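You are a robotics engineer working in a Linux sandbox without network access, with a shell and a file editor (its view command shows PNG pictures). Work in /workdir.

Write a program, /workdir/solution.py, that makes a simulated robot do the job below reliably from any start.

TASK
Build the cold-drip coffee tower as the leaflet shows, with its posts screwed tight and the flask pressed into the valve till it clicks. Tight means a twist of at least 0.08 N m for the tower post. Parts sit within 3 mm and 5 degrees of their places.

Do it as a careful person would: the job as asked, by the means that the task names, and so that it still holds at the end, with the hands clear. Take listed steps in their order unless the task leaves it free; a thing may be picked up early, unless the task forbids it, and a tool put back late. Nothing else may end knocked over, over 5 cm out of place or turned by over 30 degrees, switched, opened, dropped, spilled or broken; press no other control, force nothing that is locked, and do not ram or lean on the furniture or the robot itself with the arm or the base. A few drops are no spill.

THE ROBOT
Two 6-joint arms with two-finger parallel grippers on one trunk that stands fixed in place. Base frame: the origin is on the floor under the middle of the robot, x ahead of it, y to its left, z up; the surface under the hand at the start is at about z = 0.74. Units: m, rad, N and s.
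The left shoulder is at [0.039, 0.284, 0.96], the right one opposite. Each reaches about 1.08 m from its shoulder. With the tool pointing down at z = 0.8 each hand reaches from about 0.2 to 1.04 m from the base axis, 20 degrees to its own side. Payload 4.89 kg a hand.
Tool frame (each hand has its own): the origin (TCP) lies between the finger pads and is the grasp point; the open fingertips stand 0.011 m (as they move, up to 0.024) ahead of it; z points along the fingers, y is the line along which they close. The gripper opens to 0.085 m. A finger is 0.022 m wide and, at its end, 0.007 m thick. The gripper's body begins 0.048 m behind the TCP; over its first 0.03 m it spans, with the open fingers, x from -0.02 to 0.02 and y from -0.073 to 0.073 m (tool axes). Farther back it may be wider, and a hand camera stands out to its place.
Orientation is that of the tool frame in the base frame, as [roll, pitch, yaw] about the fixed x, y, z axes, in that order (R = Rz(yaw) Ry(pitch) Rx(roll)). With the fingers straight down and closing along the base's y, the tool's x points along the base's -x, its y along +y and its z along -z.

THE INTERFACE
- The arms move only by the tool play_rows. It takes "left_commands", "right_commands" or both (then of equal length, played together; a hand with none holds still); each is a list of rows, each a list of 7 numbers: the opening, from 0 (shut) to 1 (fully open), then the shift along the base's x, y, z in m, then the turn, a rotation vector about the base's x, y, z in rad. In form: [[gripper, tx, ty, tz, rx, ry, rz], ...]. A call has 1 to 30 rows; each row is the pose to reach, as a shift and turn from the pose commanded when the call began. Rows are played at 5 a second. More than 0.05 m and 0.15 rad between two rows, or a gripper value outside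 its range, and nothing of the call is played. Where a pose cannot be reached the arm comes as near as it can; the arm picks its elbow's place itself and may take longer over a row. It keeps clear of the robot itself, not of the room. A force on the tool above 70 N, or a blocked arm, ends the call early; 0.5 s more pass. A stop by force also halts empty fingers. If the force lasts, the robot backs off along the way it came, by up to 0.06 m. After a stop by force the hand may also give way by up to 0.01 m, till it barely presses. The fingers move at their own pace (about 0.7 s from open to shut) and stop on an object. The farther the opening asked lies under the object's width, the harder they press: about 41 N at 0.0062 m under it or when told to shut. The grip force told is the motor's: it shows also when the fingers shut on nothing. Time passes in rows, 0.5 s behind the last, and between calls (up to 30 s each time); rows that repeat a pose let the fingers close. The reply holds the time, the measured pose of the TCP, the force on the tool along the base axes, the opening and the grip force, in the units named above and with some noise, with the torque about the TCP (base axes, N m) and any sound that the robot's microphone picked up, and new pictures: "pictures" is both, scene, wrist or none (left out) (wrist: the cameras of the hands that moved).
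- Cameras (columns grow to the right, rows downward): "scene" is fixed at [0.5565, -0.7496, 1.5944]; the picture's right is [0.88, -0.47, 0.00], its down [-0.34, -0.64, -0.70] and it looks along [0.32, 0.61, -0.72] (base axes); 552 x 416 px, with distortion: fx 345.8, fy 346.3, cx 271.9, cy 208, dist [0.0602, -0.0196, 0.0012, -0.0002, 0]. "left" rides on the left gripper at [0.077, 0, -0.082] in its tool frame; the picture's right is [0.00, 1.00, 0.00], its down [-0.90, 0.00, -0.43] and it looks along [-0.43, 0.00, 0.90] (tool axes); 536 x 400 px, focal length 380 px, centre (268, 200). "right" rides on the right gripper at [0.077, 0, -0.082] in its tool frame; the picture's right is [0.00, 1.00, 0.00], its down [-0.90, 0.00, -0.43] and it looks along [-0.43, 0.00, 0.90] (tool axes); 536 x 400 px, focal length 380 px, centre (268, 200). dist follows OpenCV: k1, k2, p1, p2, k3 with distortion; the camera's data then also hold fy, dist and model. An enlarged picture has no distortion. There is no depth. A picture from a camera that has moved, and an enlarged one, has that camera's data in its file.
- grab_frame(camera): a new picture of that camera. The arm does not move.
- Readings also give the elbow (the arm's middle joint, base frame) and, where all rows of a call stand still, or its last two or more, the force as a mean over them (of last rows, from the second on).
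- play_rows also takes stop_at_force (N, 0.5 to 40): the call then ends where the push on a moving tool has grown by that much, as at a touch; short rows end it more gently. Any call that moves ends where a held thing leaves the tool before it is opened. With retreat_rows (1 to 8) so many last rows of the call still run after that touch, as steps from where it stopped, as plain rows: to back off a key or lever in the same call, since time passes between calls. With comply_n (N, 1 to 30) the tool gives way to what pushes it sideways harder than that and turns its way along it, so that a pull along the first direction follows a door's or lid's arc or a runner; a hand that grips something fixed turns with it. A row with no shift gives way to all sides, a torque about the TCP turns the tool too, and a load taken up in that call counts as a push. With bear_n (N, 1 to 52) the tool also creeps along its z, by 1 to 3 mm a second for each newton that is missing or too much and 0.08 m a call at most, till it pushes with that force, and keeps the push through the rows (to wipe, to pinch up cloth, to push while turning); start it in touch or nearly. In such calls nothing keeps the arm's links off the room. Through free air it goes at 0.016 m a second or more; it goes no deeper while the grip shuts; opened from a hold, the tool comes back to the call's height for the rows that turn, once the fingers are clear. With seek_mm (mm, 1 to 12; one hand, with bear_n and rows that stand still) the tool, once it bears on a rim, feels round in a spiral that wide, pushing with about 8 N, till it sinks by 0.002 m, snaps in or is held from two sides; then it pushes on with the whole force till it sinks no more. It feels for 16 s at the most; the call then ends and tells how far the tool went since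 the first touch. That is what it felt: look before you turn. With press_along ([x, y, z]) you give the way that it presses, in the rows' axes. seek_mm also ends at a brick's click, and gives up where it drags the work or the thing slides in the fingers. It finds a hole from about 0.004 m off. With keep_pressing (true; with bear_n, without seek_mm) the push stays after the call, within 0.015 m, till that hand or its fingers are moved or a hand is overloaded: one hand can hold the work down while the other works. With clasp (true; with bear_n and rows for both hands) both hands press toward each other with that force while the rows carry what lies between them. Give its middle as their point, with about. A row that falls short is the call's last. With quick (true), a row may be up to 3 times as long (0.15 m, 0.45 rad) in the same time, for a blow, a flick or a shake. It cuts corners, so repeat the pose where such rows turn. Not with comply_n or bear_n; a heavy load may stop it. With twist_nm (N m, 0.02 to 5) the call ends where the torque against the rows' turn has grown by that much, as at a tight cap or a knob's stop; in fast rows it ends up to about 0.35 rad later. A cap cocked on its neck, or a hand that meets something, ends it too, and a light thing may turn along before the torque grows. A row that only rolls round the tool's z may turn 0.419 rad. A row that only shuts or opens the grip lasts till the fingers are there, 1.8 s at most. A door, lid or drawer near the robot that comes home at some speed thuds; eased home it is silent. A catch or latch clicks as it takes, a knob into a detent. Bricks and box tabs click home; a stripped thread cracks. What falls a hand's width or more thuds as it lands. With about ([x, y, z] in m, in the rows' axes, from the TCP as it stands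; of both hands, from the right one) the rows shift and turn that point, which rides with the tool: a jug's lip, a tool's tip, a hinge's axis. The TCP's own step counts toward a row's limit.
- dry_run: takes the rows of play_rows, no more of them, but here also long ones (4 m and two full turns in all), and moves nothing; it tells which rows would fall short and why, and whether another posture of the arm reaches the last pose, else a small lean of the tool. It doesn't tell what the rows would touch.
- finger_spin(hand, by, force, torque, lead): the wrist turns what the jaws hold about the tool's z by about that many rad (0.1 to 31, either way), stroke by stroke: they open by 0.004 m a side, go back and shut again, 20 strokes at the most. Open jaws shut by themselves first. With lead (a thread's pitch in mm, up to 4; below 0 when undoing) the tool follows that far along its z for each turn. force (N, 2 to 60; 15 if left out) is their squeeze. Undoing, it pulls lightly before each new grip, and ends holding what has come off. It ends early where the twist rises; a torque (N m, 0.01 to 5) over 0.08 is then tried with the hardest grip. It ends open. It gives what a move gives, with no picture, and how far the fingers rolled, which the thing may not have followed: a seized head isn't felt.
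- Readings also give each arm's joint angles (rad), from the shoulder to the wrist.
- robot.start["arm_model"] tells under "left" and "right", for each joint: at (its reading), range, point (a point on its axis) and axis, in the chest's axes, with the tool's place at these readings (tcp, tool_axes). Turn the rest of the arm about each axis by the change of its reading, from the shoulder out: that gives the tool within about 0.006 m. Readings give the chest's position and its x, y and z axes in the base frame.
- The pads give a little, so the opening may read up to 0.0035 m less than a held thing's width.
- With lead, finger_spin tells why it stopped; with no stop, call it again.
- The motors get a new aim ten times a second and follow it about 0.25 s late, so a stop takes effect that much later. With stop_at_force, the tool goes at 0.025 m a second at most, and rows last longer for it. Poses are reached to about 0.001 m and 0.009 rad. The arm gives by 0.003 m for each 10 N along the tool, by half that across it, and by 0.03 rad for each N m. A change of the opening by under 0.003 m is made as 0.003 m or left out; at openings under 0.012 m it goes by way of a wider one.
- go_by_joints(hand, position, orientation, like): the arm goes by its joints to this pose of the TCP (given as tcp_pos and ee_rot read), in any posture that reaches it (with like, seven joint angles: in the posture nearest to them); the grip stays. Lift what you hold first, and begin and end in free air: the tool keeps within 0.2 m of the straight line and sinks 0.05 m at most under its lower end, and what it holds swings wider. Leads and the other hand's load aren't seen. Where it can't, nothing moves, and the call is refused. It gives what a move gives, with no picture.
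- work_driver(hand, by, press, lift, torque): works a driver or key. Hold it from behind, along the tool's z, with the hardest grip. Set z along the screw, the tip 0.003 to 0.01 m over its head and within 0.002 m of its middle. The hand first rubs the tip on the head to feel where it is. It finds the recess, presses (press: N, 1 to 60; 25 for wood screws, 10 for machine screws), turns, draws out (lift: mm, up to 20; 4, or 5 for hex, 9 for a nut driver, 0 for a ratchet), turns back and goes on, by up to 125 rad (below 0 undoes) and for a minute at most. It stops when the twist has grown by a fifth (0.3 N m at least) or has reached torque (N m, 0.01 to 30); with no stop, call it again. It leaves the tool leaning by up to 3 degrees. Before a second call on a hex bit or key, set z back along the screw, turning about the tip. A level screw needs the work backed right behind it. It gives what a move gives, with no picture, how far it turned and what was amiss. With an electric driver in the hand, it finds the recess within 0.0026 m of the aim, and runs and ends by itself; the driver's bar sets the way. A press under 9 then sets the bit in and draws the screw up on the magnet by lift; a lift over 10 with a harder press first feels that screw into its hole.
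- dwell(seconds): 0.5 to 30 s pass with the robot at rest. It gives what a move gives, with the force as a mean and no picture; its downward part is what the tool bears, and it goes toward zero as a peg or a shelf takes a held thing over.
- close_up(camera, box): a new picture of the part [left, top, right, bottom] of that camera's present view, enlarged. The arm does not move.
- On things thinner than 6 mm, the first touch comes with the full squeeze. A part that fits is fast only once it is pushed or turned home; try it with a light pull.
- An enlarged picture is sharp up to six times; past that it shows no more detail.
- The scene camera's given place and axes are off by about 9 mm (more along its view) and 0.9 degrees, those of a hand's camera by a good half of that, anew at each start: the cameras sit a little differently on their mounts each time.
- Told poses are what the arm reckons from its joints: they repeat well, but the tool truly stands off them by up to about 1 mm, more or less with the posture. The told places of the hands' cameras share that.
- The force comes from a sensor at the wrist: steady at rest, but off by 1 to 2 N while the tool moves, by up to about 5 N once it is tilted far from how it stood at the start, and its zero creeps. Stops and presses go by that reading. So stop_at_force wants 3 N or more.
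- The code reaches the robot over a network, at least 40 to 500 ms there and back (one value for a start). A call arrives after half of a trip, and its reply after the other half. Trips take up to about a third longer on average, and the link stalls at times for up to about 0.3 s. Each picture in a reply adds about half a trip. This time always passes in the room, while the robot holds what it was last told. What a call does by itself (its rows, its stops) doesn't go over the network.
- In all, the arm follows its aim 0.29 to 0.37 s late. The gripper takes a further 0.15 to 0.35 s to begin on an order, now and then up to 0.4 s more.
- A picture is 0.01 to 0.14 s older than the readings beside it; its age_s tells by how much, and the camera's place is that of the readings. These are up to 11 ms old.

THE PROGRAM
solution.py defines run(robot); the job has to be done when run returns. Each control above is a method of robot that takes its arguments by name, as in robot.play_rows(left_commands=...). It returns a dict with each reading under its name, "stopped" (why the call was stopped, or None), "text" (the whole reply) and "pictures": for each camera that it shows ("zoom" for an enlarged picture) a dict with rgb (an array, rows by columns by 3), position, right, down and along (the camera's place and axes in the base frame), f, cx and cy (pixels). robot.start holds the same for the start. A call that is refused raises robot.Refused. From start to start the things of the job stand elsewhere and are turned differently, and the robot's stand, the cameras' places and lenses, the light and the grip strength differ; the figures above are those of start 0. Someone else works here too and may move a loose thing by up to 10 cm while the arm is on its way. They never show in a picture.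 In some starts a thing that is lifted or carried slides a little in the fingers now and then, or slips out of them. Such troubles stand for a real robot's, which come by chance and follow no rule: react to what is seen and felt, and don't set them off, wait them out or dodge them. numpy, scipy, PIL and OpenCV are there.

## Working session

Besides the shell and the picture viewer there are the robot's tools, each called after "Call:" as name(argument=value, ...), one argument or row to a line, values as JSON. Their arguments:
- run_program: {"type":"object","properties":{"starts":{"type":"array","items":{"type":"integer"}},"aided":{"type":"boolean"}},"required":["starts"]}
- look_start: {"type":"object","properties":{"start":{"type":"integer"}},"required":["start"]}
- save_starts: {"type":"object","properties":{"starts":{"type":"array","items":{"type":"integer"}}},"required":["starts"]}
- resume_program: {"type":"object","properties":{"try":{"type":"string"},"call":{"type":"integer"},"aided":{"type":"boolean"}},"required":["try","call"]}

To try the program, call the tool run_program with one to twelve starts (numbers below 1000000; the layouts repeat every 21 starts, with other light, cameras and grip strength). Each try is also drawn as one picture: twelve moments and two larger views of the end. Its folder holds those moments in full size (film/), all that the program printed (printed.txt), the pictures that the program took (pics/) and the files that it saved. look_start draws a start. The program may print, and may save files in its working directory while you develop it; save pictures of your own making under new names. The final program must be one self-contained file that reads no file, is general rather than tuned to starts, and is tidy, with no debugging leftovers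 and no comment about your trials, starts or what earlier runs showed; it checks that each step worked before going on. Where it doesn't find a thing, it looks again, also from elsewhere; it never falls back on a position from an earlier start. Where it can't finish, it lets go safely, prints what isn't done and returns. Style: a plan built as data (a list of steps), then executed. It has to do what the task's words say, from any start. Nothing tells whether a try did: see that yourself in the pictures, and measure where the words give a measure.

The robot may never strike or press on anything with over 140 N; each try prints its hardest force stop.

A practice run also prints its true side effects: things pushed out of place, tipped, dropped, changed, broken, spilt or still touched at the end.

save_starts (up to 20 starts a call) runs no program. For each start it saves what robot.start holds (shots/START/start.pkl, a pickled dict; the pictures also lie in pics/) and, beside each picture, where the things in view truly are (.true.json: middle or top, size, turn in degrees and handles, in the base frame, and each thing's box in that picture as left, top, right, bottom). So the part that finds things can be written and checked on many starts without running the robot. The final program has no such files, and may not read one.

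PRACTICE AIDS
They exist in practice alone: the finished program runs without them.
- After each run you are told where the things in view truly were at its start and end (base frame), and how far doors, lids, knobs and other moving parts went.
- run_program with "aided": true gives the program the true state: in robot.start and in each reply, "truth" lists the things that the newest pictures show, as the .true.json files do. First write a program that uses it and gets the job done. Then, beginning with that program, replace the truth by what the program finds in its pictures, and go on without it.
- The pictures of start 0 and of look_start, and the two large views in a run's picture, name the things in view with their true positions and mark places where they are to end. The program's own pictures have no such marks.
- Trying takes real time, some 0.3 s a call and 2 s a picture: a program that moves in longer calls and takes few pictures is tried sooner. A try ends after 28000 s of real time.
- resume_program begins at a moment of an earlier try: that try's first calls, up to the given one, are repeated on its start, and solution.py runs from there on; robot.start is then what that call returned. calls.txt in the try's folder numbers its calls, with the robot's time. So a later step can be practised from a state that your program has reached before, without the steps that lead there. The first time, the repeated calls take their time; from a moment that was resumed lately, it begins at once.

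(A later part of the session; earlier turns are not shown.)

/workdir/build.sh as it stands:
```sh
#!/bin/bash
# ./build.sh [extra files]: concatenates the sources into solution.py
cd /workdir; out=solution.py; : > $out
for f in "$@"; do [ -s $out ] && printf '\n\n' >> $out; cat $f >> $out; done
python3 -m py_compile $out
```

Call:
run_program(
  starts=[44,48,50,59,67,74,70,60,61,62],
  aided=true,
)

```text
start 44: the program ran to its end; ended at 1454 s after 447 calls; force stops 0; side effects: none; picture: runs/036_start44/film.png
truly, at the start (base frame, m): weighted tower base middle [0.786, -0.04, 0.752], turned 176.0 degrees; brass finial middle [0.916, 0.072, 0.751], turned -172.0 degrees; brass finial middle [0.63, -0.06, 0.751], turned 66.0 degrees; brass finial middle [0.741, -0.499, 0.751], turned -53.0 degrees; large cup holder middle [0.658, 0.165, 0.747], turned -97.0 degrees; small cup holder middle [0.661, 0.373, 0.747], turned 112.0 degrees; glass carafe middle [0.63, -0.229, 0.79], turned -68.0 degrees; china funnel middle [0.737, -0.236, 0.751], turned 117.0 degrees; grounds cup middle [0.624, -0.422, 0.789], turned 159.0 degrees; drip spreader middle [0.839, -0.41, 0.762], turned 155.0 degrees; drip valve middle [0.747, -0.336, 0.766], turned 42.0 degrees; flask lid middle [0.93, -0.466, 0.75], turned 85.0 degrees; tower post middle [0.941, 0.256, 0.894], turned -124.0 degrees; tower post middle [0.911, 0.21, 0.894], turned -124.0 degrees; tower post middle [0.88, 0.164, 0.894], turned -124.0 degrees; water flask middle [0.943, -0.271, 0.781], turned -44.0 degrees
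truly, at the end (base frame, m): weighted tower base middle [0.704, -0.021, 0.752], turned 175.0 degrees; brass finial middle [0.644, 0.022, 1.053], turned 160.0 degrees; brass finial middle [0.771, 0.011, 1.053], turned 66.0 degrees; brass finial middle [0.698, -0.094, 1.053], turned -20.0 degrees; large cup holder middle [0.721, -0.012, 0.899], turned -65.0 degrees; small cup holder middle [0.689, -0.01, 1.034], turned 55.0 degrees; glass carafe middle [0.704, -0.02, 0.808], turned -53.0 degrees; china funnel middle [0.704, -0.02, 0.861], turned 135.0 degrees; grounds cup middle [0.704, -0.021, 0.937], turned -165.0 degrees; drip spreader middle [0.704, -0.02, 0.983], turned -174.0 degrees; drip valve middle [0.704, -0.02, 1.043], turned 67.0 degrees; flask lid middle [0.704, -0.02, 1.176], turned 117.0 degrees; tower post middle [0.644, 0.022, 0.905], turned -146.0 degrees; tower post middle [0.771, 0.011, 0.905], turned -133.0 degrees; tower post middle [0.698, -0.094, 0.905], turned -143.0 degrees; water flask middle [0.704, -0.02, 1.112], turned -46.0 degrees
set the base in its place: the spreader is not where it was

start 48: the program ran to its end; ended at 1544 s after 526 calls; force stops 0; side effects: none; picture: runs/036_start48/film.png
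truly, at the start (base frame, m): weighted tower base middle [0.76, 0.1, 0.752], turned -90.0 degrees; brass finial middle [0.931, 0.127, 0.751], turned -126.0 degrees; brass finial middle [0.84, 0.239, 0.751], turned 56.0 degrees; brass finial middle [0.62, 0.015, 0.751], turned -155.0 degrees; large cup holder middle [0.675, 0.318, 0.747], turned -22.0 degrees; small cup holder middle [0.648, 0.619, 0.747], turned 38.0 degrees; glass carafe middle [0.602, 0.135, 0.79], turned 78.0 degrees; china funnel middle [0.638, -0.24, 0.751], turned 7.0 degrees; grounds cup middle [0.622, -0.382, 0.789], turned 41.0 degrees; drip spreader middle [0.9, -0.118, 0.762], turned 68.0 degrees; drip valve middle [0.632, -0.137, 0.766], turned -7.0 degrees; flask lid middle [0.815, -0.118, 0.75], turned 69.0 degrees; tower post middle [0.891, 0.423, 0.894], turned -57.0 degrees; tower post middle [0.921, 0.377, 0.894], turned -57.0 degrees; tower post middle [0.95, 0.331, 0.894], turned -57.0 degrees; water flask middle [0.809, -0.38, 0.781], turned 102.0 degrees
truly, at the end (base frame, m): weighted tower base middle [0.692, 0.0, 0.752], turned -93.0 degrees; brass finial middle [0.766, -0.004, 1.053], turned 119.0 degrees; brass finial middle [0.658, 0.065, 1.053], turned 43.0 degrees; brass finial middle [0.652, -0.063, 1.053], turned -34.0 degrees; large cup holder middle [0.711, -0.001, 0.899], turned -93.0 degrees; small cup holder middle [0.684, 0.016, 1.034], turned 27.0 degrees; glass carafe middle [0.692, -0.001, 0.808], turned 71.0 degrees; china funnel middle [0.692, -0.002, 0.861], turned 24.0 degrees; grounds cup middle [0.693, 0.0, 0.937], turned 74.0 degrees; drip spreader middle [0.694, 0.0, 0.983], turned 79.0 degrees; drip valve middle [0.692, 0.0, 1.043], turned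 2.0 degrees; flask lid middle [0.692, 0.0, 1.176], turned 80.0 degrees; tower post middle [0.658, 0.065, 0.905], turned -87.0 degrees; tower post middle [0.766, -0.004, 0.905], turned -88.0 degrees; tower post middle [0.652, -0.063, 0.905], turned 74.0 degrees; water flask middle [0.692, 0.0, 1.112], turned 171.0 degrees
stand the first post in its hole: the post slipped out of the fingers
slide the large holder down the posts: the large holder has slid too far in the fingers
cap the first post: the finial slipped out of the fingers
cap the second post: the finial slipped out of the fingers
press the flask into the valve till it clicks: the flask sat askew in the fingers

start 50: the program ran to its end; ended at 1371 s after 467 calls; force stops 0; side effects: none; picture: runs/036_start50/film.png
truly, at the start (base frame, m): weighted tower base middle [0.9, 0.033, 0.752], turned -76.0 degrees; brass finial middle [0.703, -0.18, 0.751], turned 120.0 degrees; brass finial middle [0.632, 0.037, 0.751], turned -27.0 degrees; brass finial middle [0.904, -0.218, 0.751], turned -123.0 degrees; large cup holder middle [0.656, 0.241, 0.747], turned 20.0 degrees; small cup holder middle [0.692, 0.498, 0.747], turned 137.0 degrees; glass carafe middle [0.613, -0.112, 0.79], turned -43.0 degrees; china funnel middle [0.641, -0.39, 0.751], turned -90.0 degrees; grounds cup middle [0.781, -0.479, 0.789], turned -167.0 degrees; drip spreader middle [0.726, -0.015, 0.762], turned 141.0 degrees; drip valve middle [0.925, -0.125, 0.766], turned 109.0 degrees; flask lid middle [0.914, -0.289, 0.75], turned 41.0 degrees; tower post middle [0.885, 0.37, 0.894], turned -97.0 degrees; tower post middle [0.878, 0.315, 0.894], turned -97.0 degrees; tower post middle [0.872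, 0.261, 0.894], turned -97.0 degrees; water flask middle [0.622, -0.314, 0.781], turned -51.0 degrees
truly, at the end (base frame, m): weighted tower base middle [0.672, 0.038, 0.752], turned -83.0 degrees; brass finial middle [0.745, 0.047, 1.053], turned 137.0 degrees; brass finial middle [0.643, -0.031, 1.053], turned -40.0 degrees; brass finial middle [0.627, 0.096, 1.053], turned -92.0 degrees; large cup holder middle [0.66, 0.052, 0.899], turned 37.0 degrees; small cup holder middle [0.664, 0.021, 1.034], turned 158.0 degrees; glass carafe middle [0.672, 0.037, 0.808], turned -34.0 degrees; china funnel middle [0.673, 0.037, 0.861], turned -53.0 degrees; grounds cup middle [0.671, 0.037, 0.937], turned -117.0 degrees; drip spreader middle [0.672, 0.037, 0.983], turned 141.0 degrees; drip valve middle [0.671, 0.038, 1.043], turned 119.0 degrees; flask lid middle [0.671, 0.038, 1.176], turned 66.0 degrees; tower post middle [0.643, -0.031, 0.905], turned -129.0 degrees; tower post middle [0.627, 0.096, 0.905], turned -104.0 degrees; tower post middle [0.745, 0.047, 0.905], turned -111.0 degrees; water flask middle [0.671, 0.038, 1.112], turned 65.0 degrees
put the cup in the large holder: the fingers did not close on the cup
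put the cup in the large holder: the cup slipped out of the fingers

start 59: the program ran to its end; ended at 1437 s after 470 calls; force stops 0; side effects: none; picture: runs/036_start59/film.png
truly, at the start (base frame, m): weighted tower base middle [0.751, 0.098, 0.752], turned -86.0 degrees; brass finial middle [0.945, 0.151, 0.751], turned 29.0 degrees; brass finial middle [0.882, 0.092, 0.751], turned 3.0 degrees; brass finial middle [0.835, -0.232, 0.751], turned 87.0 degrees; large cup holder middle [0.69, 0.357, 0.747], turned -85.0 degrees; small cup holder middle [0.789, 0.6, 0.747], turned -110.0 degrees; glass carafe middle [0.706, -0.171, 0.79], turned 143.0 degrees; china funnel middle [0.591, 0.164, 0.751], turned 155.0 degrees; grounds cup middle [0.611, -0.3, 0.789], turned 176.0 degrees; drip spreader middle [0.847, -0.081, 0.762], turned -83.0 degrees; drip valve middle [0.903, -0.237, 0.766], turned -68.0 degrees; flask lid middle [0.951, 0.041, 0.75], turned -173.0 degrees; tower post middle [0.845, 0.394, 0.894], turned -71.0 degrees; tower post middle [0.863, 0.342, 0.894], turned -71.0 degrees; tower post middle [0.88, 0.29, 0.894], turned -71.0 degrees; water flask middle [0.718, -0.299, 0.808], turned -65.0 degrees
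truly, at the end (base frame, m): weighted tower base middle [0.678, 0.036, 0.752], turned -91.0 degrees; brass finial middle [0.64, -0.028, 1.053], turned 89.0 degrees; brass finial middle [0.641, 0.1, 1.053], turned -3.0 degrees; brass finial middle [0.751, 0.035, 1.053], turned 120.0 degrees; large cup holder middle [0.697, 0.036, 0.899], turned -91.0 degrees; small cup holder middle [0.668, 0.02, 1.034], turned 149.0 degrees; glass carafe middle [0.677, 0.036, 0.808], turned 156.0 degrees; china funnel middle [0.677, 0.037, 0.861], turned 145.0 degrees; grounds cup middle [0.679, 0.036, 0.937], turned -157.0 degrees; drip spreader middle [0.678, 0.036, 0.983], turned -69.0 degrees; drip valve middle [0.678, 0.035, 1.043], turned -47.0 degrees; flask lid middle [0.678, 0.035, 1.176], turned 173.0 degrees; tower post middle [0.64, -0.028, 0.905], turned -106.0 degrees; tower post middle [0.641, 0.1, 0.905], turned -93.0 degrees; tower post middle [0.752, 0.035, 0.905], turned -90.0 degrees; water flask middle [0.678, 0.035, 1.112], turned -35.0 degrees
put the carafe in the recess: the fingers did not close on the carafe
put the funnel on the carafe: the funnel slipped out of the fingers
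lay the spreader in the cup: the spreader slipped out of the fingers
cap the third post: the finial slipped out of the fingers

start 67: the program ran to its end; ended at 1373 s after 466 calls; force stops 0; side effects: none; picture: runs/036_start67/film.png
truly, at the start (base frame, m): weighted tower base middle [0.795, 0.004, 0.752], turned -100.0 degrees; brass finial middle [0.951, -0.259, 0.751], turned 46.0 degrees; brass finial middle [0.844, -0.4, 0.751], turned 136.0 degrees; brass finial middle [0.88, -0.326, 0.751], turned 89.0 degrees; large cup holder middle [0.662, 0.255, 0.747], turned -90.0 degrees; small cup holder middle [0.676, 0.452, 0.747], turned 156.0 degrees; glass carafe middle [0.609, -0.141, 0.79], turned 164.0 degrees; china funnel middle [0.615, 0.087, 0.751], turned 37.0 degrees; grounds cup middle [0.636, -0.452, 0.789], turned -177.0 degrees; drip spreader middle [0.767, -0.17, 0.762], turned -26.0 degrees; drip valve middle [0.848, -0.261, 0.766], turned -40.0 degrees; flask lid middle [0.957, -0.072, 0.75], turned 172.0 degrees; tower post middle [0.931, 0.336, 0.894], turned -122.0 degrees; tower post middle [0.902, 0.289, 0.894], turned -122.0 degrees; tower post middle [0.873, 0.242, 0.894], turned -122.0 degrees; water flask middle [0.632, -0.312, 0.781], turned 115.0 degrees
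truly, at the end (base frame, m): weighted tower base middle [0.701, -0.006, 0.752], turned -107.0 degrees; brass finial middle [0.684, 0.066, 1.053], turned 74.0 degrees; brass finial middle [0.647, -0.057, 1.053], turned 164.0 degrees; brass finial middle [0.771, -0.027, 1.053], turned 89.0 degrees; large cup holder middle [0.719, -0.012, 0.899], turned -107.0 degrees; small cup holder middle [0.687, -0.019, 1.034], turned 133.0 degrees; glass carafe middle [0.701, -0.006, 0.808], turned 171.0 degrees; china funnel middle [0.701, -0.007, 0.861], turned 31.0 degrees; grounds cup middle [0.701, -0.006, 0.937], turned -138.0 degrees; drip spreader middle [0.702, -0.006, 0.983], turned -11.0 degrees; drip valve middle [0.7, -0.007, 1.043], turned -19.0 degrees; flask lid middle [0.701, -0.007, 1.176], turned -178.0 degrees; tower post middle [0.684, 0.066, 0.905], turned -138.0 degrees; tower post middle [0.772, -0.028, 0.905], turned -140.0 degrees; tower post middle [0.647, -0.057, 0.905], turned -131.0 degrees; water flask middle [0.7, -0.007, 1.112], turned 172.0 degrees
check the funnel a last time: the flask on its valve is not where it was

start 74: the program ran to its end; ended at 1534 s after 512 calls; force stops 0; side effects: none; picture: runs/036_start74/film.png
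truly, at the start (base frame, m): weighted tower base middle [0.868, 0.01, 0.752], turned 87.0 degrees; brass finial middle [0.658, -0.468, 0.751], turned -73.0 degrees; brass finial middle [0.72, -0.113, 0.751], turned 134.0 degrees; brass finial middle [0.702, -0.056, 0.751], turned -78.0 degrees; large cup holder middle [0.662, 0.253, 0.747], turned -102.0 degrees; small cup holder middle [0.748, 0.487, 0.747], turned -4.0 degrees; glass carafe middle [0.61, -0.097, 0.79], turned 144.0 degrees; china funnel middle [0.63, -0.24, 0.751], turned 109.0 degrees; grounds cup middle [0.911, -0.379, 0.789], turned 134.0 degrees; drip spreader middle [0.726, -0.268, 0.762], turned 161.0 degrees; drip valve middle [0.87, -0.197, 0.766], turned 142.0 degrees; flask lid middle [0.889, -0.284, 0.75], turned -177.0 degrees; tower post middle [0.941, 0.319, 0.894], turned -117.0 degrees; tower post middle [0.916, 0.269, 0.894], turned -117.0 degrees; tower post middle [0.892, 0.22, 0.894], turned -117.0 degrees; water flask middle [0.726, -0.373, 0.808], turned -83.0 degrees
truly, at the end (base frame, m): weighted tower base middle [0.659, 0.049, 0.752], turned 74.0 degrees; brass finial middle [0.712, 0.1, 1.053], turned -28.0 degrees; brass finial middle [0.676, -0.023, 1.053], turned 144.0 degrees; brass finial middle [0.587, 0.069, 1.053], turned -65.0 degrees; large cup holder middle [0.663, 0.031, 0.899], turned -166.0 degrees; small cup holder middle [0.672, 0.062, 1.034], turned -46.0 degrees; glass carafe middle [0.659, 0.049, 0.808], turned 155.0 degrees; china funnel middle [0.659, 0.048, 0.861], turned 148.0 degrees; grounds cup middle [0.659, 0.049, 0.937], turned 168.0 degrees; drip spreader middle [0.659, 0.049, 0.983], turned -171.0 degrees; drip valve middle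 [0.659, 0.049, 1.043], turned 160.0 degrees; flask lid middle [0.659, 0.048, 1.176], turned -149.0 degrees; tower post middle [0.677, -0.023, 0.905], turned -148.0 degrees; tower post middle [0.587, 0.069, 0.905], turned -132.0 degrees; tower post middle [0.712, 0.1, 0.905], turned -125.0 degrees; water flask middle [0.659, 0.049, 1.112], turned -50.0 degrees
put the funnel on the carafe: induced
put the funnel on the carafe: no grip takes the funnel to its place

start 70: the program ran to its end; ended at 1678 s after 516 calls; force stops 0; side effects: none; picture: runs/036_start70/film.png
truly, at the start (base frame, m): weighted tower base middle [0.847, 0.012, 0.752], turned 103.0 degrees; brass finial middle [0.875, -0.289, 0.751], turned -130.0 degrees; brass finial middle [0.879, -0.235, 0.751], turned 72.0 degrees; brass finial middle [0.912, -0.147, 0.751], turned -146.0 degrees; large cup holder middle [0.632, 0.117, 0.747], turned 87.0 degrees; small cup holder middle [0.696, 0.338, 0.747], turned 132.0 degrees; glass carafe middle [0.655, -0.131, 0.79], turned -143.0 degrees; china funnel middle [0.642, -0.253, 0.751], turned 56.0 degrees; grounds cup middle [0.638, -0.352, 0.789], turned 114.0 degrees; drip spreader middle [0.764, -0.163, 0.762], turned -145.0 degrees; drip valve middle [0.653, -0.473, 0.766], turned -140.0 degrees; flask lid middle [0.896, -0.427, 0.75], turned -30.0 degrees; tower post middle [0.864, 0.356, 0.894], turned -72.0 degrees; tower post middle [0.881, 0.304, 0.894], turned -72.0 degrees; tower post middle [0.897, 0.251, 0.894], turned -72.0 degrees; water flask middle [0.739, -0.379, 0.808], turned -88.0 degrees
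truly, at the end (base frame, m): weighted tower base middle [0.68, 0.029, 0.752], turned 104.0 degrees; brass finial middle [0.731, -0.024, 1.053], turned -106.0 degrees; brass finial middle [0.7, 0.1, 1.053], turned 98.0 degrees; brass finial middle [0.608, 0.011, 1.053], turned -131.0 degrees; large cup holder middle [0.662, 0.025, 0.899], turned 104.0 degrees; small cup holder middle [0.662, 0.025, 1.034], turned 104.0 degrees; glass carafe middle [0.68, 0.03, 0.808], turned -132.0 degrees; china funnel middle [0.68, 0.03, 0.861], turned 77.0 degrees; grounds cup middle [0.68, 0.03, 0.937], turned 149.0 degrees; drip spreader middle [0.68, 0.029, 0.983], turned -130.0 degrees; drip valve middle [0.68, 0.029, 1.043], turned -94.0 degrees; flask lid middle [0.681, 0.029, 1.176], turned 3.0 degrees; tower post middle [0.608, 0.011, 0.905], turned -96.0 degrees; tower post middle [0.7, 0.1, 0.905], turned -86.0 degrees; tower post middle [0.731, -0.024, 0.905], turned -88.0 degrees; water flask middle [0.68, 0.029, 1.112], turned -55.0 degrees
slide the large holder down the posts: the fingers met something on their way to the large holder
slide the large holder down the posts: the fingers met something on their way to the large holder
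slide the large holder down the posts: no grip takes the large holder to its place

start 60: the program ran to its end; ended at 1294 s after 416 calls; force stops 0; side effects: none; picture: runs/036_start60/film.png
truly, at the start (base frame, m): weighted tower base middle [0.723, -0.005, 0.752], turned -180.0 degrees; brass finial middle [0.588, -0.286, 0.751], turned 163.0 degrees; brass finial middle [0.868, -0.241, 0.751], turned -115.0 degrees; brass finial middle [0.925, -0.165, 0.751], turned 174.0 degrees; large cup holder middle [0.773, 0.234, 0.747], turned -122.0 degrees; small cup holder middle [0.725, 0.457, 0.747], turned 101.0 degrees; glass carafe middle [0.651, -0.2, 0.79], turned 17.0 degrees; china funnel middle [0.742, -0.302, 0.751], turned -125.0 degrees; grounds cup middle [0.581, -0.438, 0.789], turned 91.0 degrees; drip spreader middle [0.771, -0.151, 0.762], turned -118.0 degrees; drip valve middle [0.913, -0.117, 0.766], turned -96.0 degrees; flask lid middle [0.899, -0.389, 0.75], turned -62.0 degrees; tower post middle [0.95, 0.33, 0.894], turned -83.0 degrees; tower post middle [0.957, 0.276, 0.894], turned -83.0 degrees; tower post middle [0.964, 0.221, 0.894], turned -83.0 degrees; water flask middle [0.67, -0.404, 0.808], turned -90.0 degrees
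truly, at the end (base frame, m): weighted tower base middle [0.706, -0.009, 0.752], turned -179.0 degrees; brass finial middle [0.642, 0.027, 1.053], turned -169.0 degrees; brass finial middle [0.707, -0.083, 1.053], turned -99.0 degrees; brass finial middle [0.77, 0.028, 1.053], turned 163.0 degrees; large cup holder middle [0.707, -0.028, 0.899], turned -179.0 degrees; small cup holder middle [0.69, 0.0, 1.034], turned 61.0 degrees; glass carafe middle [0.706, -0.01, 0.808], turned 30.0 degrees; china funnel middle [0.706, -0.01, 0.861], turned -99.0 degrees; grounds cup middle [0.706, -0.01, 0.937], turned 130.0 degrees; drip spreader middle [0.706, -0.009, 0.983], turned -108.0 degrees; drip valve middle [0.706, -0.009, 1.043], turned -87.0 degrees; flask lid middle [0.706, -0.009, 1.176], turned -36.0 degrees; tower post middle [0.77, 0.028, 0.905], turned -110.0 degrees; tower post middle [0.707, -0.083, 0.905], turned -112.0 degrees; tower post middle [0.642, 0.027, 0.905], turned -102.0 degrees; water flask middle [0.706, -0.009, 1.112], turned -56.0 degrees
stand the second post in its hole: the post sat askew in the fingers

start 61: the program ran to its end; ended at 1327 s after 433 calls; force stops 0; side effects: none; picture: runs/036_start61/film.png
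truly, at the start (base frame, m): weighted tower base middle [0.782, 0.026, 0.752], turned -90.0 degrees; brass finial middle [0.807, -0.37, 0.751], turned -48.0 degrees; brass finial middle [0.696, -0.236, 0.751], turned -42.0 degrees; brass finial middle [0.697, -0.28, 0.751], turned -169.0 degrees; large cup holder middle [0.773, 0.233, 0.747], turned -95.0 degrees; small cup holder middle [0.685, 0.471, 0.747], turned 26.0 degrees; glass carafe middle [0.572, -0.124, 0.79], turned 24.0 degrees; china funnel middle [0.611, -0.314, 0.751], turned -46.0 degrees; grounds cup middle [0.653, -0.418, 0.789], turned -107.0 degrees; drip spreader middle [0.944, 0.01, 0.762], turned 104.0 degrees; drip valve middle [0.63, -0.032, 0.766], turned 37.0 degrees; flask lid middle [0.688, -0.126, 0.75], turned 172.0 degrees; tower post middle [0.907, 0.342, 0.894], turned -73.0 degrees; tower post middle [0.924, 0.289, 0.894], turned -73.0 degrees; tower post middle [0.94, 0.237, 0.894], turned -73.0 degrees; water flask middle [0.793, -0.184, 0.781], turned -169.0 degrees
truly, at the end (base frame, m): weighted tower base middle [0.682, 0.026, 0.752], turned -85.0 degrees; brass finial middle [0.651, -0.041, 1.053], turned 4.0 degrees; brass finial middle [0.64, 0.087, 1.053], turned -10.0 degrees; brass finial middle [0.756, 0.032, 1.053], turned -147.0 degrees; large cup holder middle [0.701, 0.028, 0.899], turned -85.0 degrees; small cup holder middle [0.672, 0.042, 1.034], turned 35.0 degrees; glass carafe middle [0.682, 0.026, 0.808], turned 38.0 degrees; china funnel middle [0.683, 0.026, 0.861], turned -17.0 degrees; grounds cup middle [0.683, 0.026, 0.937], turned -69.0 degrees; drip spreader middle [0.682, 0.027, 0.983], turned 100.0 degrees; drip valve middle [0.682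, 0.026, 1.043], turned -2.0 degrees; flask lid middle [0.683, 0.026, 1.176], turned -178.0 degrees; tower post middle [0.64, 0.087, 0.905], turned -117.0 degrees; tower post middle [0.756, 0.032, 0.905], turned -84.0 degrees; tower post middle [0.651, -0.04, 0.905], turned -96.0 degrees; water flask middle [0.682, 0.026, 1.112], turned -172.0 degrees
set the base in its place: the fingers did not close on the valve

start 62: the program ran to its end; ended at 1409 s after 476 calls; force stops 0; side effects: none; picture: runs/036_start62/film.png
truly, at the start (base frame, m): weighted tower base middle [0.888, 0.178, 0.752], turned -76.0 degrees; brass finial middle [0.791, -0.018, 0.751], turned 34.0 degrees; brass finial middle [0.743, -0.108, 0.751], turned -119.0 degrees; brass finial middle [0.742, 0.06, 0.751], turned -100.0 degrees; large cup holder middle [0.649, 0.296, 0.747], turned 112.0 degrees; small cup holder middle [0.658, 0.572, 0.747], turned -121.0 degrees; glass carafe middle [0.659, -0.097, 0.79], turned 132.0 degrees; china funnel middle [0.87, -0.02, 0.751], turned -72.0 degrees; grounds cup middle [0.826, -0.277, 0.789], turned 100.0 degrees; drip spreader middle [0.748, -0.382, 0.762], turned -124.0 degrees; drip valve middle [0.601, -0.406, 0.766], turned 156.0 degrees; flask lid middle [0.843, -0.128, 0.75], turned 81.0 degrees; tower post middle [0.84, 0.487, 0.894], turned -70.0 degrees; tower post middle [0.859, 0.435, 0.894], turned -70.0 degrees; tower post middle [0.878, 0.383, 0.894], turned -70.0 degrees; water flask middle [0.64, -0.246, 0.781], turned -82.0 degrees
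truly, at the end (base frame, m): weighted tower base middle [0.666, 0.051, 0.752], turned -84.0 degrees; brass finial middle [0.623, 0.111, 1.053], turned 56.0 degrees; brass finial middle [0.74, 0.059, 1.053], turned -108.0 degrees; brass finial middle [0.636, -0.017, 1.053], turned -109.0 degrees; large cup holder middle [0.656, 0.066, 0.899], turned 36.0 degrees; small cup holder middle [0.658, 0.034, 1.034], turned 156.0 degrees; glass carafe middle [0.666, 0.05, 0.808], turned 143.0 degrees; china funnel middle [0.666, 0.051, 0.861], turned -60.0 degrees; grounds cup middle [0.667, 0.051, 0.937], turned 128.0 degrees; drip spreader middle [0.666, 0.05, 0.983], turned -89.0 degrees; drip valve middle [0.666, 0.051, 1.043], turned -164.0 degrees; flask lid middle [0.666, 0.051, 1.176], turned 97.0 degrees; tower post middle [0.636, -0.017, 0.905], turned -109.0 degrees; tower post middle [0.623, 0.11, 0.905], turned -92.0 degrees; tower post middle [0.74, 0.058, 0.905], turned -90.0 degrees; water flask middle [0.666, 0.051, 1.112], turned -96.0 degrees
```

```bash
cd /workdir; export OMP_NUM_THREADS=1; python3 v/kick.py runs/036_*; sed -n '/== step 22/,$p' runs/036_start67/log.txt | cut -c1-200 | head -60
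```

```text
036_start44 to move the hands clear
036_start48 to move the hands clear
036_start50 to move the hands clear
036_start59 to move the hands clear
036_start60 to move the hands clear
036_start61 to move the hands clear
036_start62 to move the hands clear
036_start67 to move the hands clear
036_start70 to move the hands clear
036_start74 to move the hands clear
411/114 == step 22 check the funnel a last time t 1235.20 cpu 106 MB 289
415/116 inspect 0.70 28 0.68 28 moved 1.24
415/116 take lid left tilt 25.00 over
420/118 locate lid [-0.3 0.2 -0.0] tilt 0.00 0.92 0.92 merit 0.92
423/118   width 51.80 force [-0.9 -0.4 5.5]
424/119     true-est *lid [ 0.5 -0.4  0.5] t0
424/119   stands 0.92 [0.3 -0.2 0.2] 0.92 0.36 0.34 0.58 0.16
428/120     true-est *lid [ 0.7 -0.5  1.4] t0
428/120   hold 0.88
431/120 set down lid [0.730 0.190 0.740] 0.00 [0.2 0.1 -0.7]
433/120 take flask on its valve right tilt 25.00 over
439/122 locate flask on its valve [-0.7 -0.9 0.0] tilt 0.00 0.44 0.43 merit 0.44
439/122 TROUBLE the flask on its valve is not where it was 
439/122 == step 18 put the valve in the small holder t 1307.30 cpu 109 MB 289
441/123   tower [-0.1 -0.5] -0.02 support 0.62 355
441/123   tower [-0.1 -0.7] -0.06 support 0.63 355
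441/123 confirm flask on its valve [0.7 -1.5 0.0] merit 0.66 0.61 174
441/123 == step 21 put the lid on the flask t 1310.80 cpu 110 MB 289
441/123 take lid left tilt 25.00 over
447/125 locate lid [0.5 -0.0 -0.0] tilt 0.00 1.00 1.00 merit 1.00
450/125   width 51.80 force [-1.2 0.0 2.8]
451/126     true-est *lid [-0.1  0.3 -0. ] t0
451/126   stands 0.88 [-0.1 -0.3 -0.0] 0.88 0.31 0.45 0.26 0.13
454/127     true-est *lid [0.2 0.5 0.3] t0
454/127   hold 0.85
454/127   tower [-0.0 -0.3] 0.04 support 0.57 127
454/127   tower [-0.3 -0.5] 0.15 support 0.58 127
454/127   bearer [-0.3 -1.1] merit 0.48 32
457/127   lower False [-0.1 -0.0 12.2] push [0.2 -0.5 0.8]
458/127   lower False [-0.4 -0.1 1.5] push [0.2 -0.1 0.8]
461/128 confirm lid [-0.2 0.0 -0.0] merit 0.92 0.92 24
461/128 == step 22 check the funnel a last time t 1358.50 cpu 112 MB 289
465/130 inspect 0.52 28 0.59 35 moved 2.15
465/130 == step 23 move the hands clear t 1368.20 cpu 112 MB 289
```

```bash
cd /workdir; head -4 runs/036_start70/log.txt | cut -c1-200; sed -n '/== step 10/,/== step 11/p' runs/036_start70/log.txt | cut -c1-200 | head -70
```

```text
0/0 tweak False False True
0/0 == step 0 find the parts t 0.00 cpu 1 MB 101
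59/26 mounts [-1.8 -2.2 -3.8] [-0.5 -1.2 9.4] [('flask', [0.739, -0.381]), ('block', [0.739, -0.381])]
59/26 == step 1 set the base in its place t 176.20 cpu 34 MB 278
237/68 == step 10 slide the large holder down the posts t 912.40 cpu 82 MB 278
237/68 take large holder left tilt 25.00 under
241/70 locate large holder [-0.1 0.3 -0.0] tilt 0.00 0.80 0.79 merit 0.80
243/70 TROUBLE the fingers met something on their way to the large holder 
244/70 == step 10 slide the large holder down the posts t 934.60 cpu 83 MB 278
258/75 found again large holder [0.831 0.365 0.774] tilt 127.12 moved 126.11
258/75     true-est [39.9 95.8 -26.8] true tilt 0
264/78 found again large holder [0.877 0.479 0.747] tilt 0.00 moved 125.61
264/78     true-est [-6.1 -18.1 -0.5] true tilt 0
264/78 take large holder left tilt 35.00 under
268/80 locate large holder [-0.0 -0.2 -0.0] tilt 0.00 0.42 0.46 merit 0.46
270/80 TROUBLE the fingers met something on their way to the large holder 
271/80 == step 10 slide the large holder down the posts t 1021.60 cpu 97 MB 278
285/85 found again large holder [0.883 0.482 0.740] tilt 171.14 moved 8.72
285/85     true-est [-9.5 -20.1 7.0] true tilt 0
285/85 TROUBLE no grip takes the large holder to its place 
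285/85 == step 10 slide the large holder down the posts t 1067.90 cpu 103 MB 278
309/94 found again large holder [0.879 0.479 0.747] tilt 0.00 moved 0.11
309/94     true-est [-6.0 -17.3 -0.5] true tilt 0
309/94 take large holder left tilt 25.00 under
313/96 locate large holder [-0.7 -0.2 -0.0] tilt 0.00 0.82 0.83 merit 0.83
316/96   width 28.10 force [-2.2 -1.0 -1.5]
317/97     true-est *large [ 0.5  0.  -0. ] t0
317/97   stands 0.59 [-0.2 0.2 0.1] 0.59 0.34 0.38 0.57 0.38
321/98     true-est *large [ 0.3 -0.5 -0.2] t0
321/98   hold 0.88
321/98   tower [0.0 0.0] 0.00 support 0.00 0
321/98   tower [0.0 0.0] 0.00 support 0.00 0
321/98   bearer [0.0 0.0] merit 0.00 0
324/98   lower False [0.2 0.5 166.8] push [-0.2 -0.6 1.6]
326/98   lower False [0.1 0.3 1.1] push [0.1 -0.7 0.4]
329/99 confirm large holder [-0.7 0.7 -0.0] merit 1.00 1.00 31
329/99 == step 11 put the cup in the large holder t 1211.50 cpu 125 MB 278
```

```bash
cd /workdir; for s in 44 48 50 59 60 61 62 67 70 74; do echo == $s; grep -E "  press|eased" runs/036_start$s/log.txt | cut -c1-120; done; for s in 50 59 61; do echo == $s; grep -B6 -A12 "did not close" runs/036_start$s/log.txt | grep -v true-est | cut -c1-160 | head -16; done
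```

```text
== 44
418/115   press [0.706 -0.020 1.051] [1.9 1.8 32.1] 46.70 snap
419/115   eased [0.706 -0.020 1.052] [1.4 2.3 -2.3]
== 48
498/148   press [0.693 0.001 1.050] [-0.3 3.3 23.6] 47.90 snap
499/148   eased [0.692 0.001 1.050] [-1.6 3.1 1.8]
== 50
438/124   press [0.672 0.037 1.049] [0.3 2.4 27.1] 46.80 snap
439/124   eased [0.672 0.038 1.049] [1.3 0.5 -0.3]
== 59
439/132   press [0.678 0.035 1.045] [2.6 -1.6 24.8] 47.60 snap
440/132   eased [0.678 0.034 1.045] [2.2 -2.2 2.0]
== 60
385/109   press [0.708 -0.008 1.045] [-0.8 2.3 23.1] 47.60 snap
386/109   eased [0.707 -0.009 1.044] [-1.0 1.5 2.0]
== 61
404/112   press [0.684 0.027 1.048] [2.6 0.1 25.3] 47.10 snap
405/112   eased [0.683 0.027 1.048] [0.4 -1.4 0.3]
== 62
450/122   press [0.666 0.053 1.052] [1.3 4.4 31.3] 47.20 snap
451/122   eased [0.667 0.053 1.052] [0.3 4.3 1.3]
== 67
389/108   press [0.702 -0.006 1.051] [2.1 1.1 29.7] 48.00 snap
390/108   eased [0.700 -0.006 1.051] [1.1 0.4 2.4]
== 70
486/142   press [0.680 0.030 1.048] [-0.8 0.3 31.8] 46.80 snap
487/142   eased [0.680 0.030 1.049] [-1.1 0.7 1.3]
== 74
484/139   press [0.660 0.049 1.048] [1.3 1.4 28.8] 46.80 snap
485/139   eased [0.660 0.049 1.048] [0.4 1.3 3.0]
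== 50
241/66 == step 11 put the cup in the large holder t 847.50 cpu 83 MB 292
241/66 take cup right tilt 0.00 under
245/68 locate cup [0.5 -0.4 -0.0] tilt 0.00 0.83 0.83 merit 0.83
248/68   width 47.60 force [-0.2 0.1 0.3]
249/68 TROUBLE the fingers did not close on the cup 
250/68 == step 11 put the cup in the large holder t 870.70 cpu 84 MB 292
260/73 found again cup [0.756 -0.525 0.789] tilt 0.00 moved 0.23
260/73 take cup right tilt 12.00 under
263/75 locate cup [-0.9 0.1 -0.0] tilt 0.00 0.74 0.74 merit 0.74
== 59
144/41   tower [-0.9 -0.6] -0.35 support 0.86 315
144/41   tower [-0.9 -0.6] -0.34 support 0.86 316
144/41 == step 8 put the carafe in the recess t 604.30 cpu 60 MB 290
144/41 take carafe right tilt 0.00 under
148/43 locate carafe [-0.2 -0.4 0.0] tilt 0.00 0.64 0.64 merit 0.64
151/43   width 39.90 force [0.1 -1.6 0.5]
152/43 TROUBLE the fingers did not close on the carafe 
153/43 == step 8 put the carafe in the recess t 630.40 cpu 61 MB 290
164/48 found again carafe [0.728 -0.119 0.790] tilt 0.00 moved 0.44
164/48 take carafe right tilt 0.00 under
168/50 locate carafe [-0.2 -0.1 0.0] tilt 0.00 0.60 0.61 merit 0.61
171/50   width 47.90 force [0.0 -0.2 0.0]
172/51   stands 0.52 [0.1 -0.0 -0.0] 0.52 0.21 0.26 0.18 0.20
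175/52   hold 0.60
175/52   tower [0.0 -0.5] -0.02 support 0.74 350
175/52   tower [0.0 -0.5] -0.02 support 0.73 352
== 61
47/20 mounts [5.0 -1.1 6.2] [0.8 0.1 3.3] [('flask', [0.794, -0.183]), ('block', [0.741, -0.37])]
47/20 == step 1 set the base in its place t 133.80 cpu 30 MB 285
47/20 site [0.680 0.025 0.740] from [0.782 0.026 0.740]
47/20 take valve left tilt 0.00 under
50/22 locate valve [0.1 0.3 -0.0] tilt 0.00 0.68 0.68 merit 0.68
53/22   width 29.10 force [-0.2 -0.1 1.1]
54/22 TROUBLE the fingers did not close on the valve 
55/22 == step 1 set the base in its place t 172.00 cpu 37 MB 285
55/22 site [0.680 0.025 0.740] from [0.782 0.026 0.740]
65/27 found again valve [0.592 0.048 0.759] tilt 90.00 moved 0.39
65/27 take valve right tilt 45.00 over
69/29 locate valve [0.5 -0.1 -0.0] tilt 90.00 0.83 0.84 merit 0.84
72/29   width 37.50 force [-0.5 -0.6 -2.4]
73/30   stands 0.87 [-0.1 -0.1 0.1] 0.87 0.87 0.88 0.89 0.89
76/31   hold 0.90
79/31 set down valve [0.640 0.235 0.740] 0.00 [0.4 0.3 0.2]
```

```bash
cd /workdir; ls; wc -l src/*; cat mk.sh; cat tweak.py | head -80
```

```text
__pycache__
base_lib.py
build.sh
col.py
dev.py
dry.py
dry_fall.py
ds.py
ed.py
exp1.py
exp2.py
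exp3.py
exp4.py
find_test.py
fixL0.npy
hold_test.py
k.py
kin.py
leaf_test.py
lib.py
mk.sh
mont.py
pics
plan_test.py
prof.py
runs
shots
solution.py
src
start0
stats.py
survey_test.py
t.py
tools_list.py
tweak.py
v
vis0.py
   110 src/a_geometry.py
   230 src/b_robot_shape.py
   180 src/c_parts.py
   422 src/d_vision.py
   113 src/e_arm.py
   148 src/f_bench.py
   175 src/g_grips.py
   288 src/h_hands.py
   583 src/i_build.py
    52 src/j_plan.py
  2301 total
#!/bin/bash
# ./mk.sh [state.pkl] : dev build (with optional resume state).  ./mk.sh final : tidy build
cd /workdir
if [ "$1" = final ]; then ./build.sh src/*.py; sed -i '/# DEV$/d' solution.py; python3 -m py_compile solution.py; exit; fi
: > v/resume.py
[ -n "$1" ] && python3 -c "import base64,sys;print('RESUME=%r'%base64.b64encode(open('$1','rb').read()).decode())" > v/resume.py
[ -f tweak.py ] && cat tweak.py >> v/resume.py
./build.sh src/*.py dev.py v/resume.py
_inspect, _restore, _seat, _plan_move, _View = Builder.inspect, restore, Builder.seat, plan_move, View
def forced(self, step):
    _inspect(self, step)
    if 'last' in step.words and STATE.pop('force', 0):
        self.uncover(next(s for s in self.plan if s.part is SPREADER))
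        raise Trouble('forced')
for s in PLAN:
    if s.action is _inspect: s.action = forced
def seat(self, arm, step, view):
    if step.part is FUNNEL and STATE.pop('dig', 0):
        thing, base = arm.load, self.base.pose
        spots = [Pose(base.p + 0.068 * level(a + base.yaw + d) + 0.024 * UP) for a in THIRDS for d in (0.75, -0.75, 1.05)]
        for pose in spots:
            stop = Stop(self.bench, thing, pose, False)
            if stop.options(arm.side, arm.grip)[1].min() < np.inf:
                self.set_down(arm, stop); say('INDUCED on the base', pose.p); STATE['hem'] = 1
                thing.state = 'lost'
                raise Trouble('induced')
    return _seat(self, arm, step, view)
Builder.seat = seat
def plan_move(start, end):
    if STATE.get('hem') and start.kind is FUNNEL:
        if STATE['builder'].bench.all(CARAFE)[0].state == 'built': return None
        STATE['hem'] = 0
    return _plan_move(start, end)
class View(_View):
    def __init__(self, arm, picture):
        if STATE.get('dazzle') and arm.side == 'left':
            gain = STATE.setdefault('gain', 285 / np.median(picture['rgb'][90:280, 130:-130]))
            picture['rgb'] = np.clip(picture['rgb'] * np.float32(gain), 0, 255).astype(np.uint8)
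        super().__init__(arm, picture)
def restore(b):
    _restore(b)
    base = [t['centre'] for t in b.arms['left'].reply.get('truth') or [] if 'base' in t['name']]
    near = lambda x, y: bool(base) and norm(np.array(base[0][:2]) - [x, y]) < 0.004
    STATE['force'], STATE['dig'], STATE['dazzle'] = near(0.795, 0.005), near(0.868, 0.009), near(0.847, 0.012)
    say('tweak', STATE['force'], STATE['dig'], STATE['dazzle'])
```

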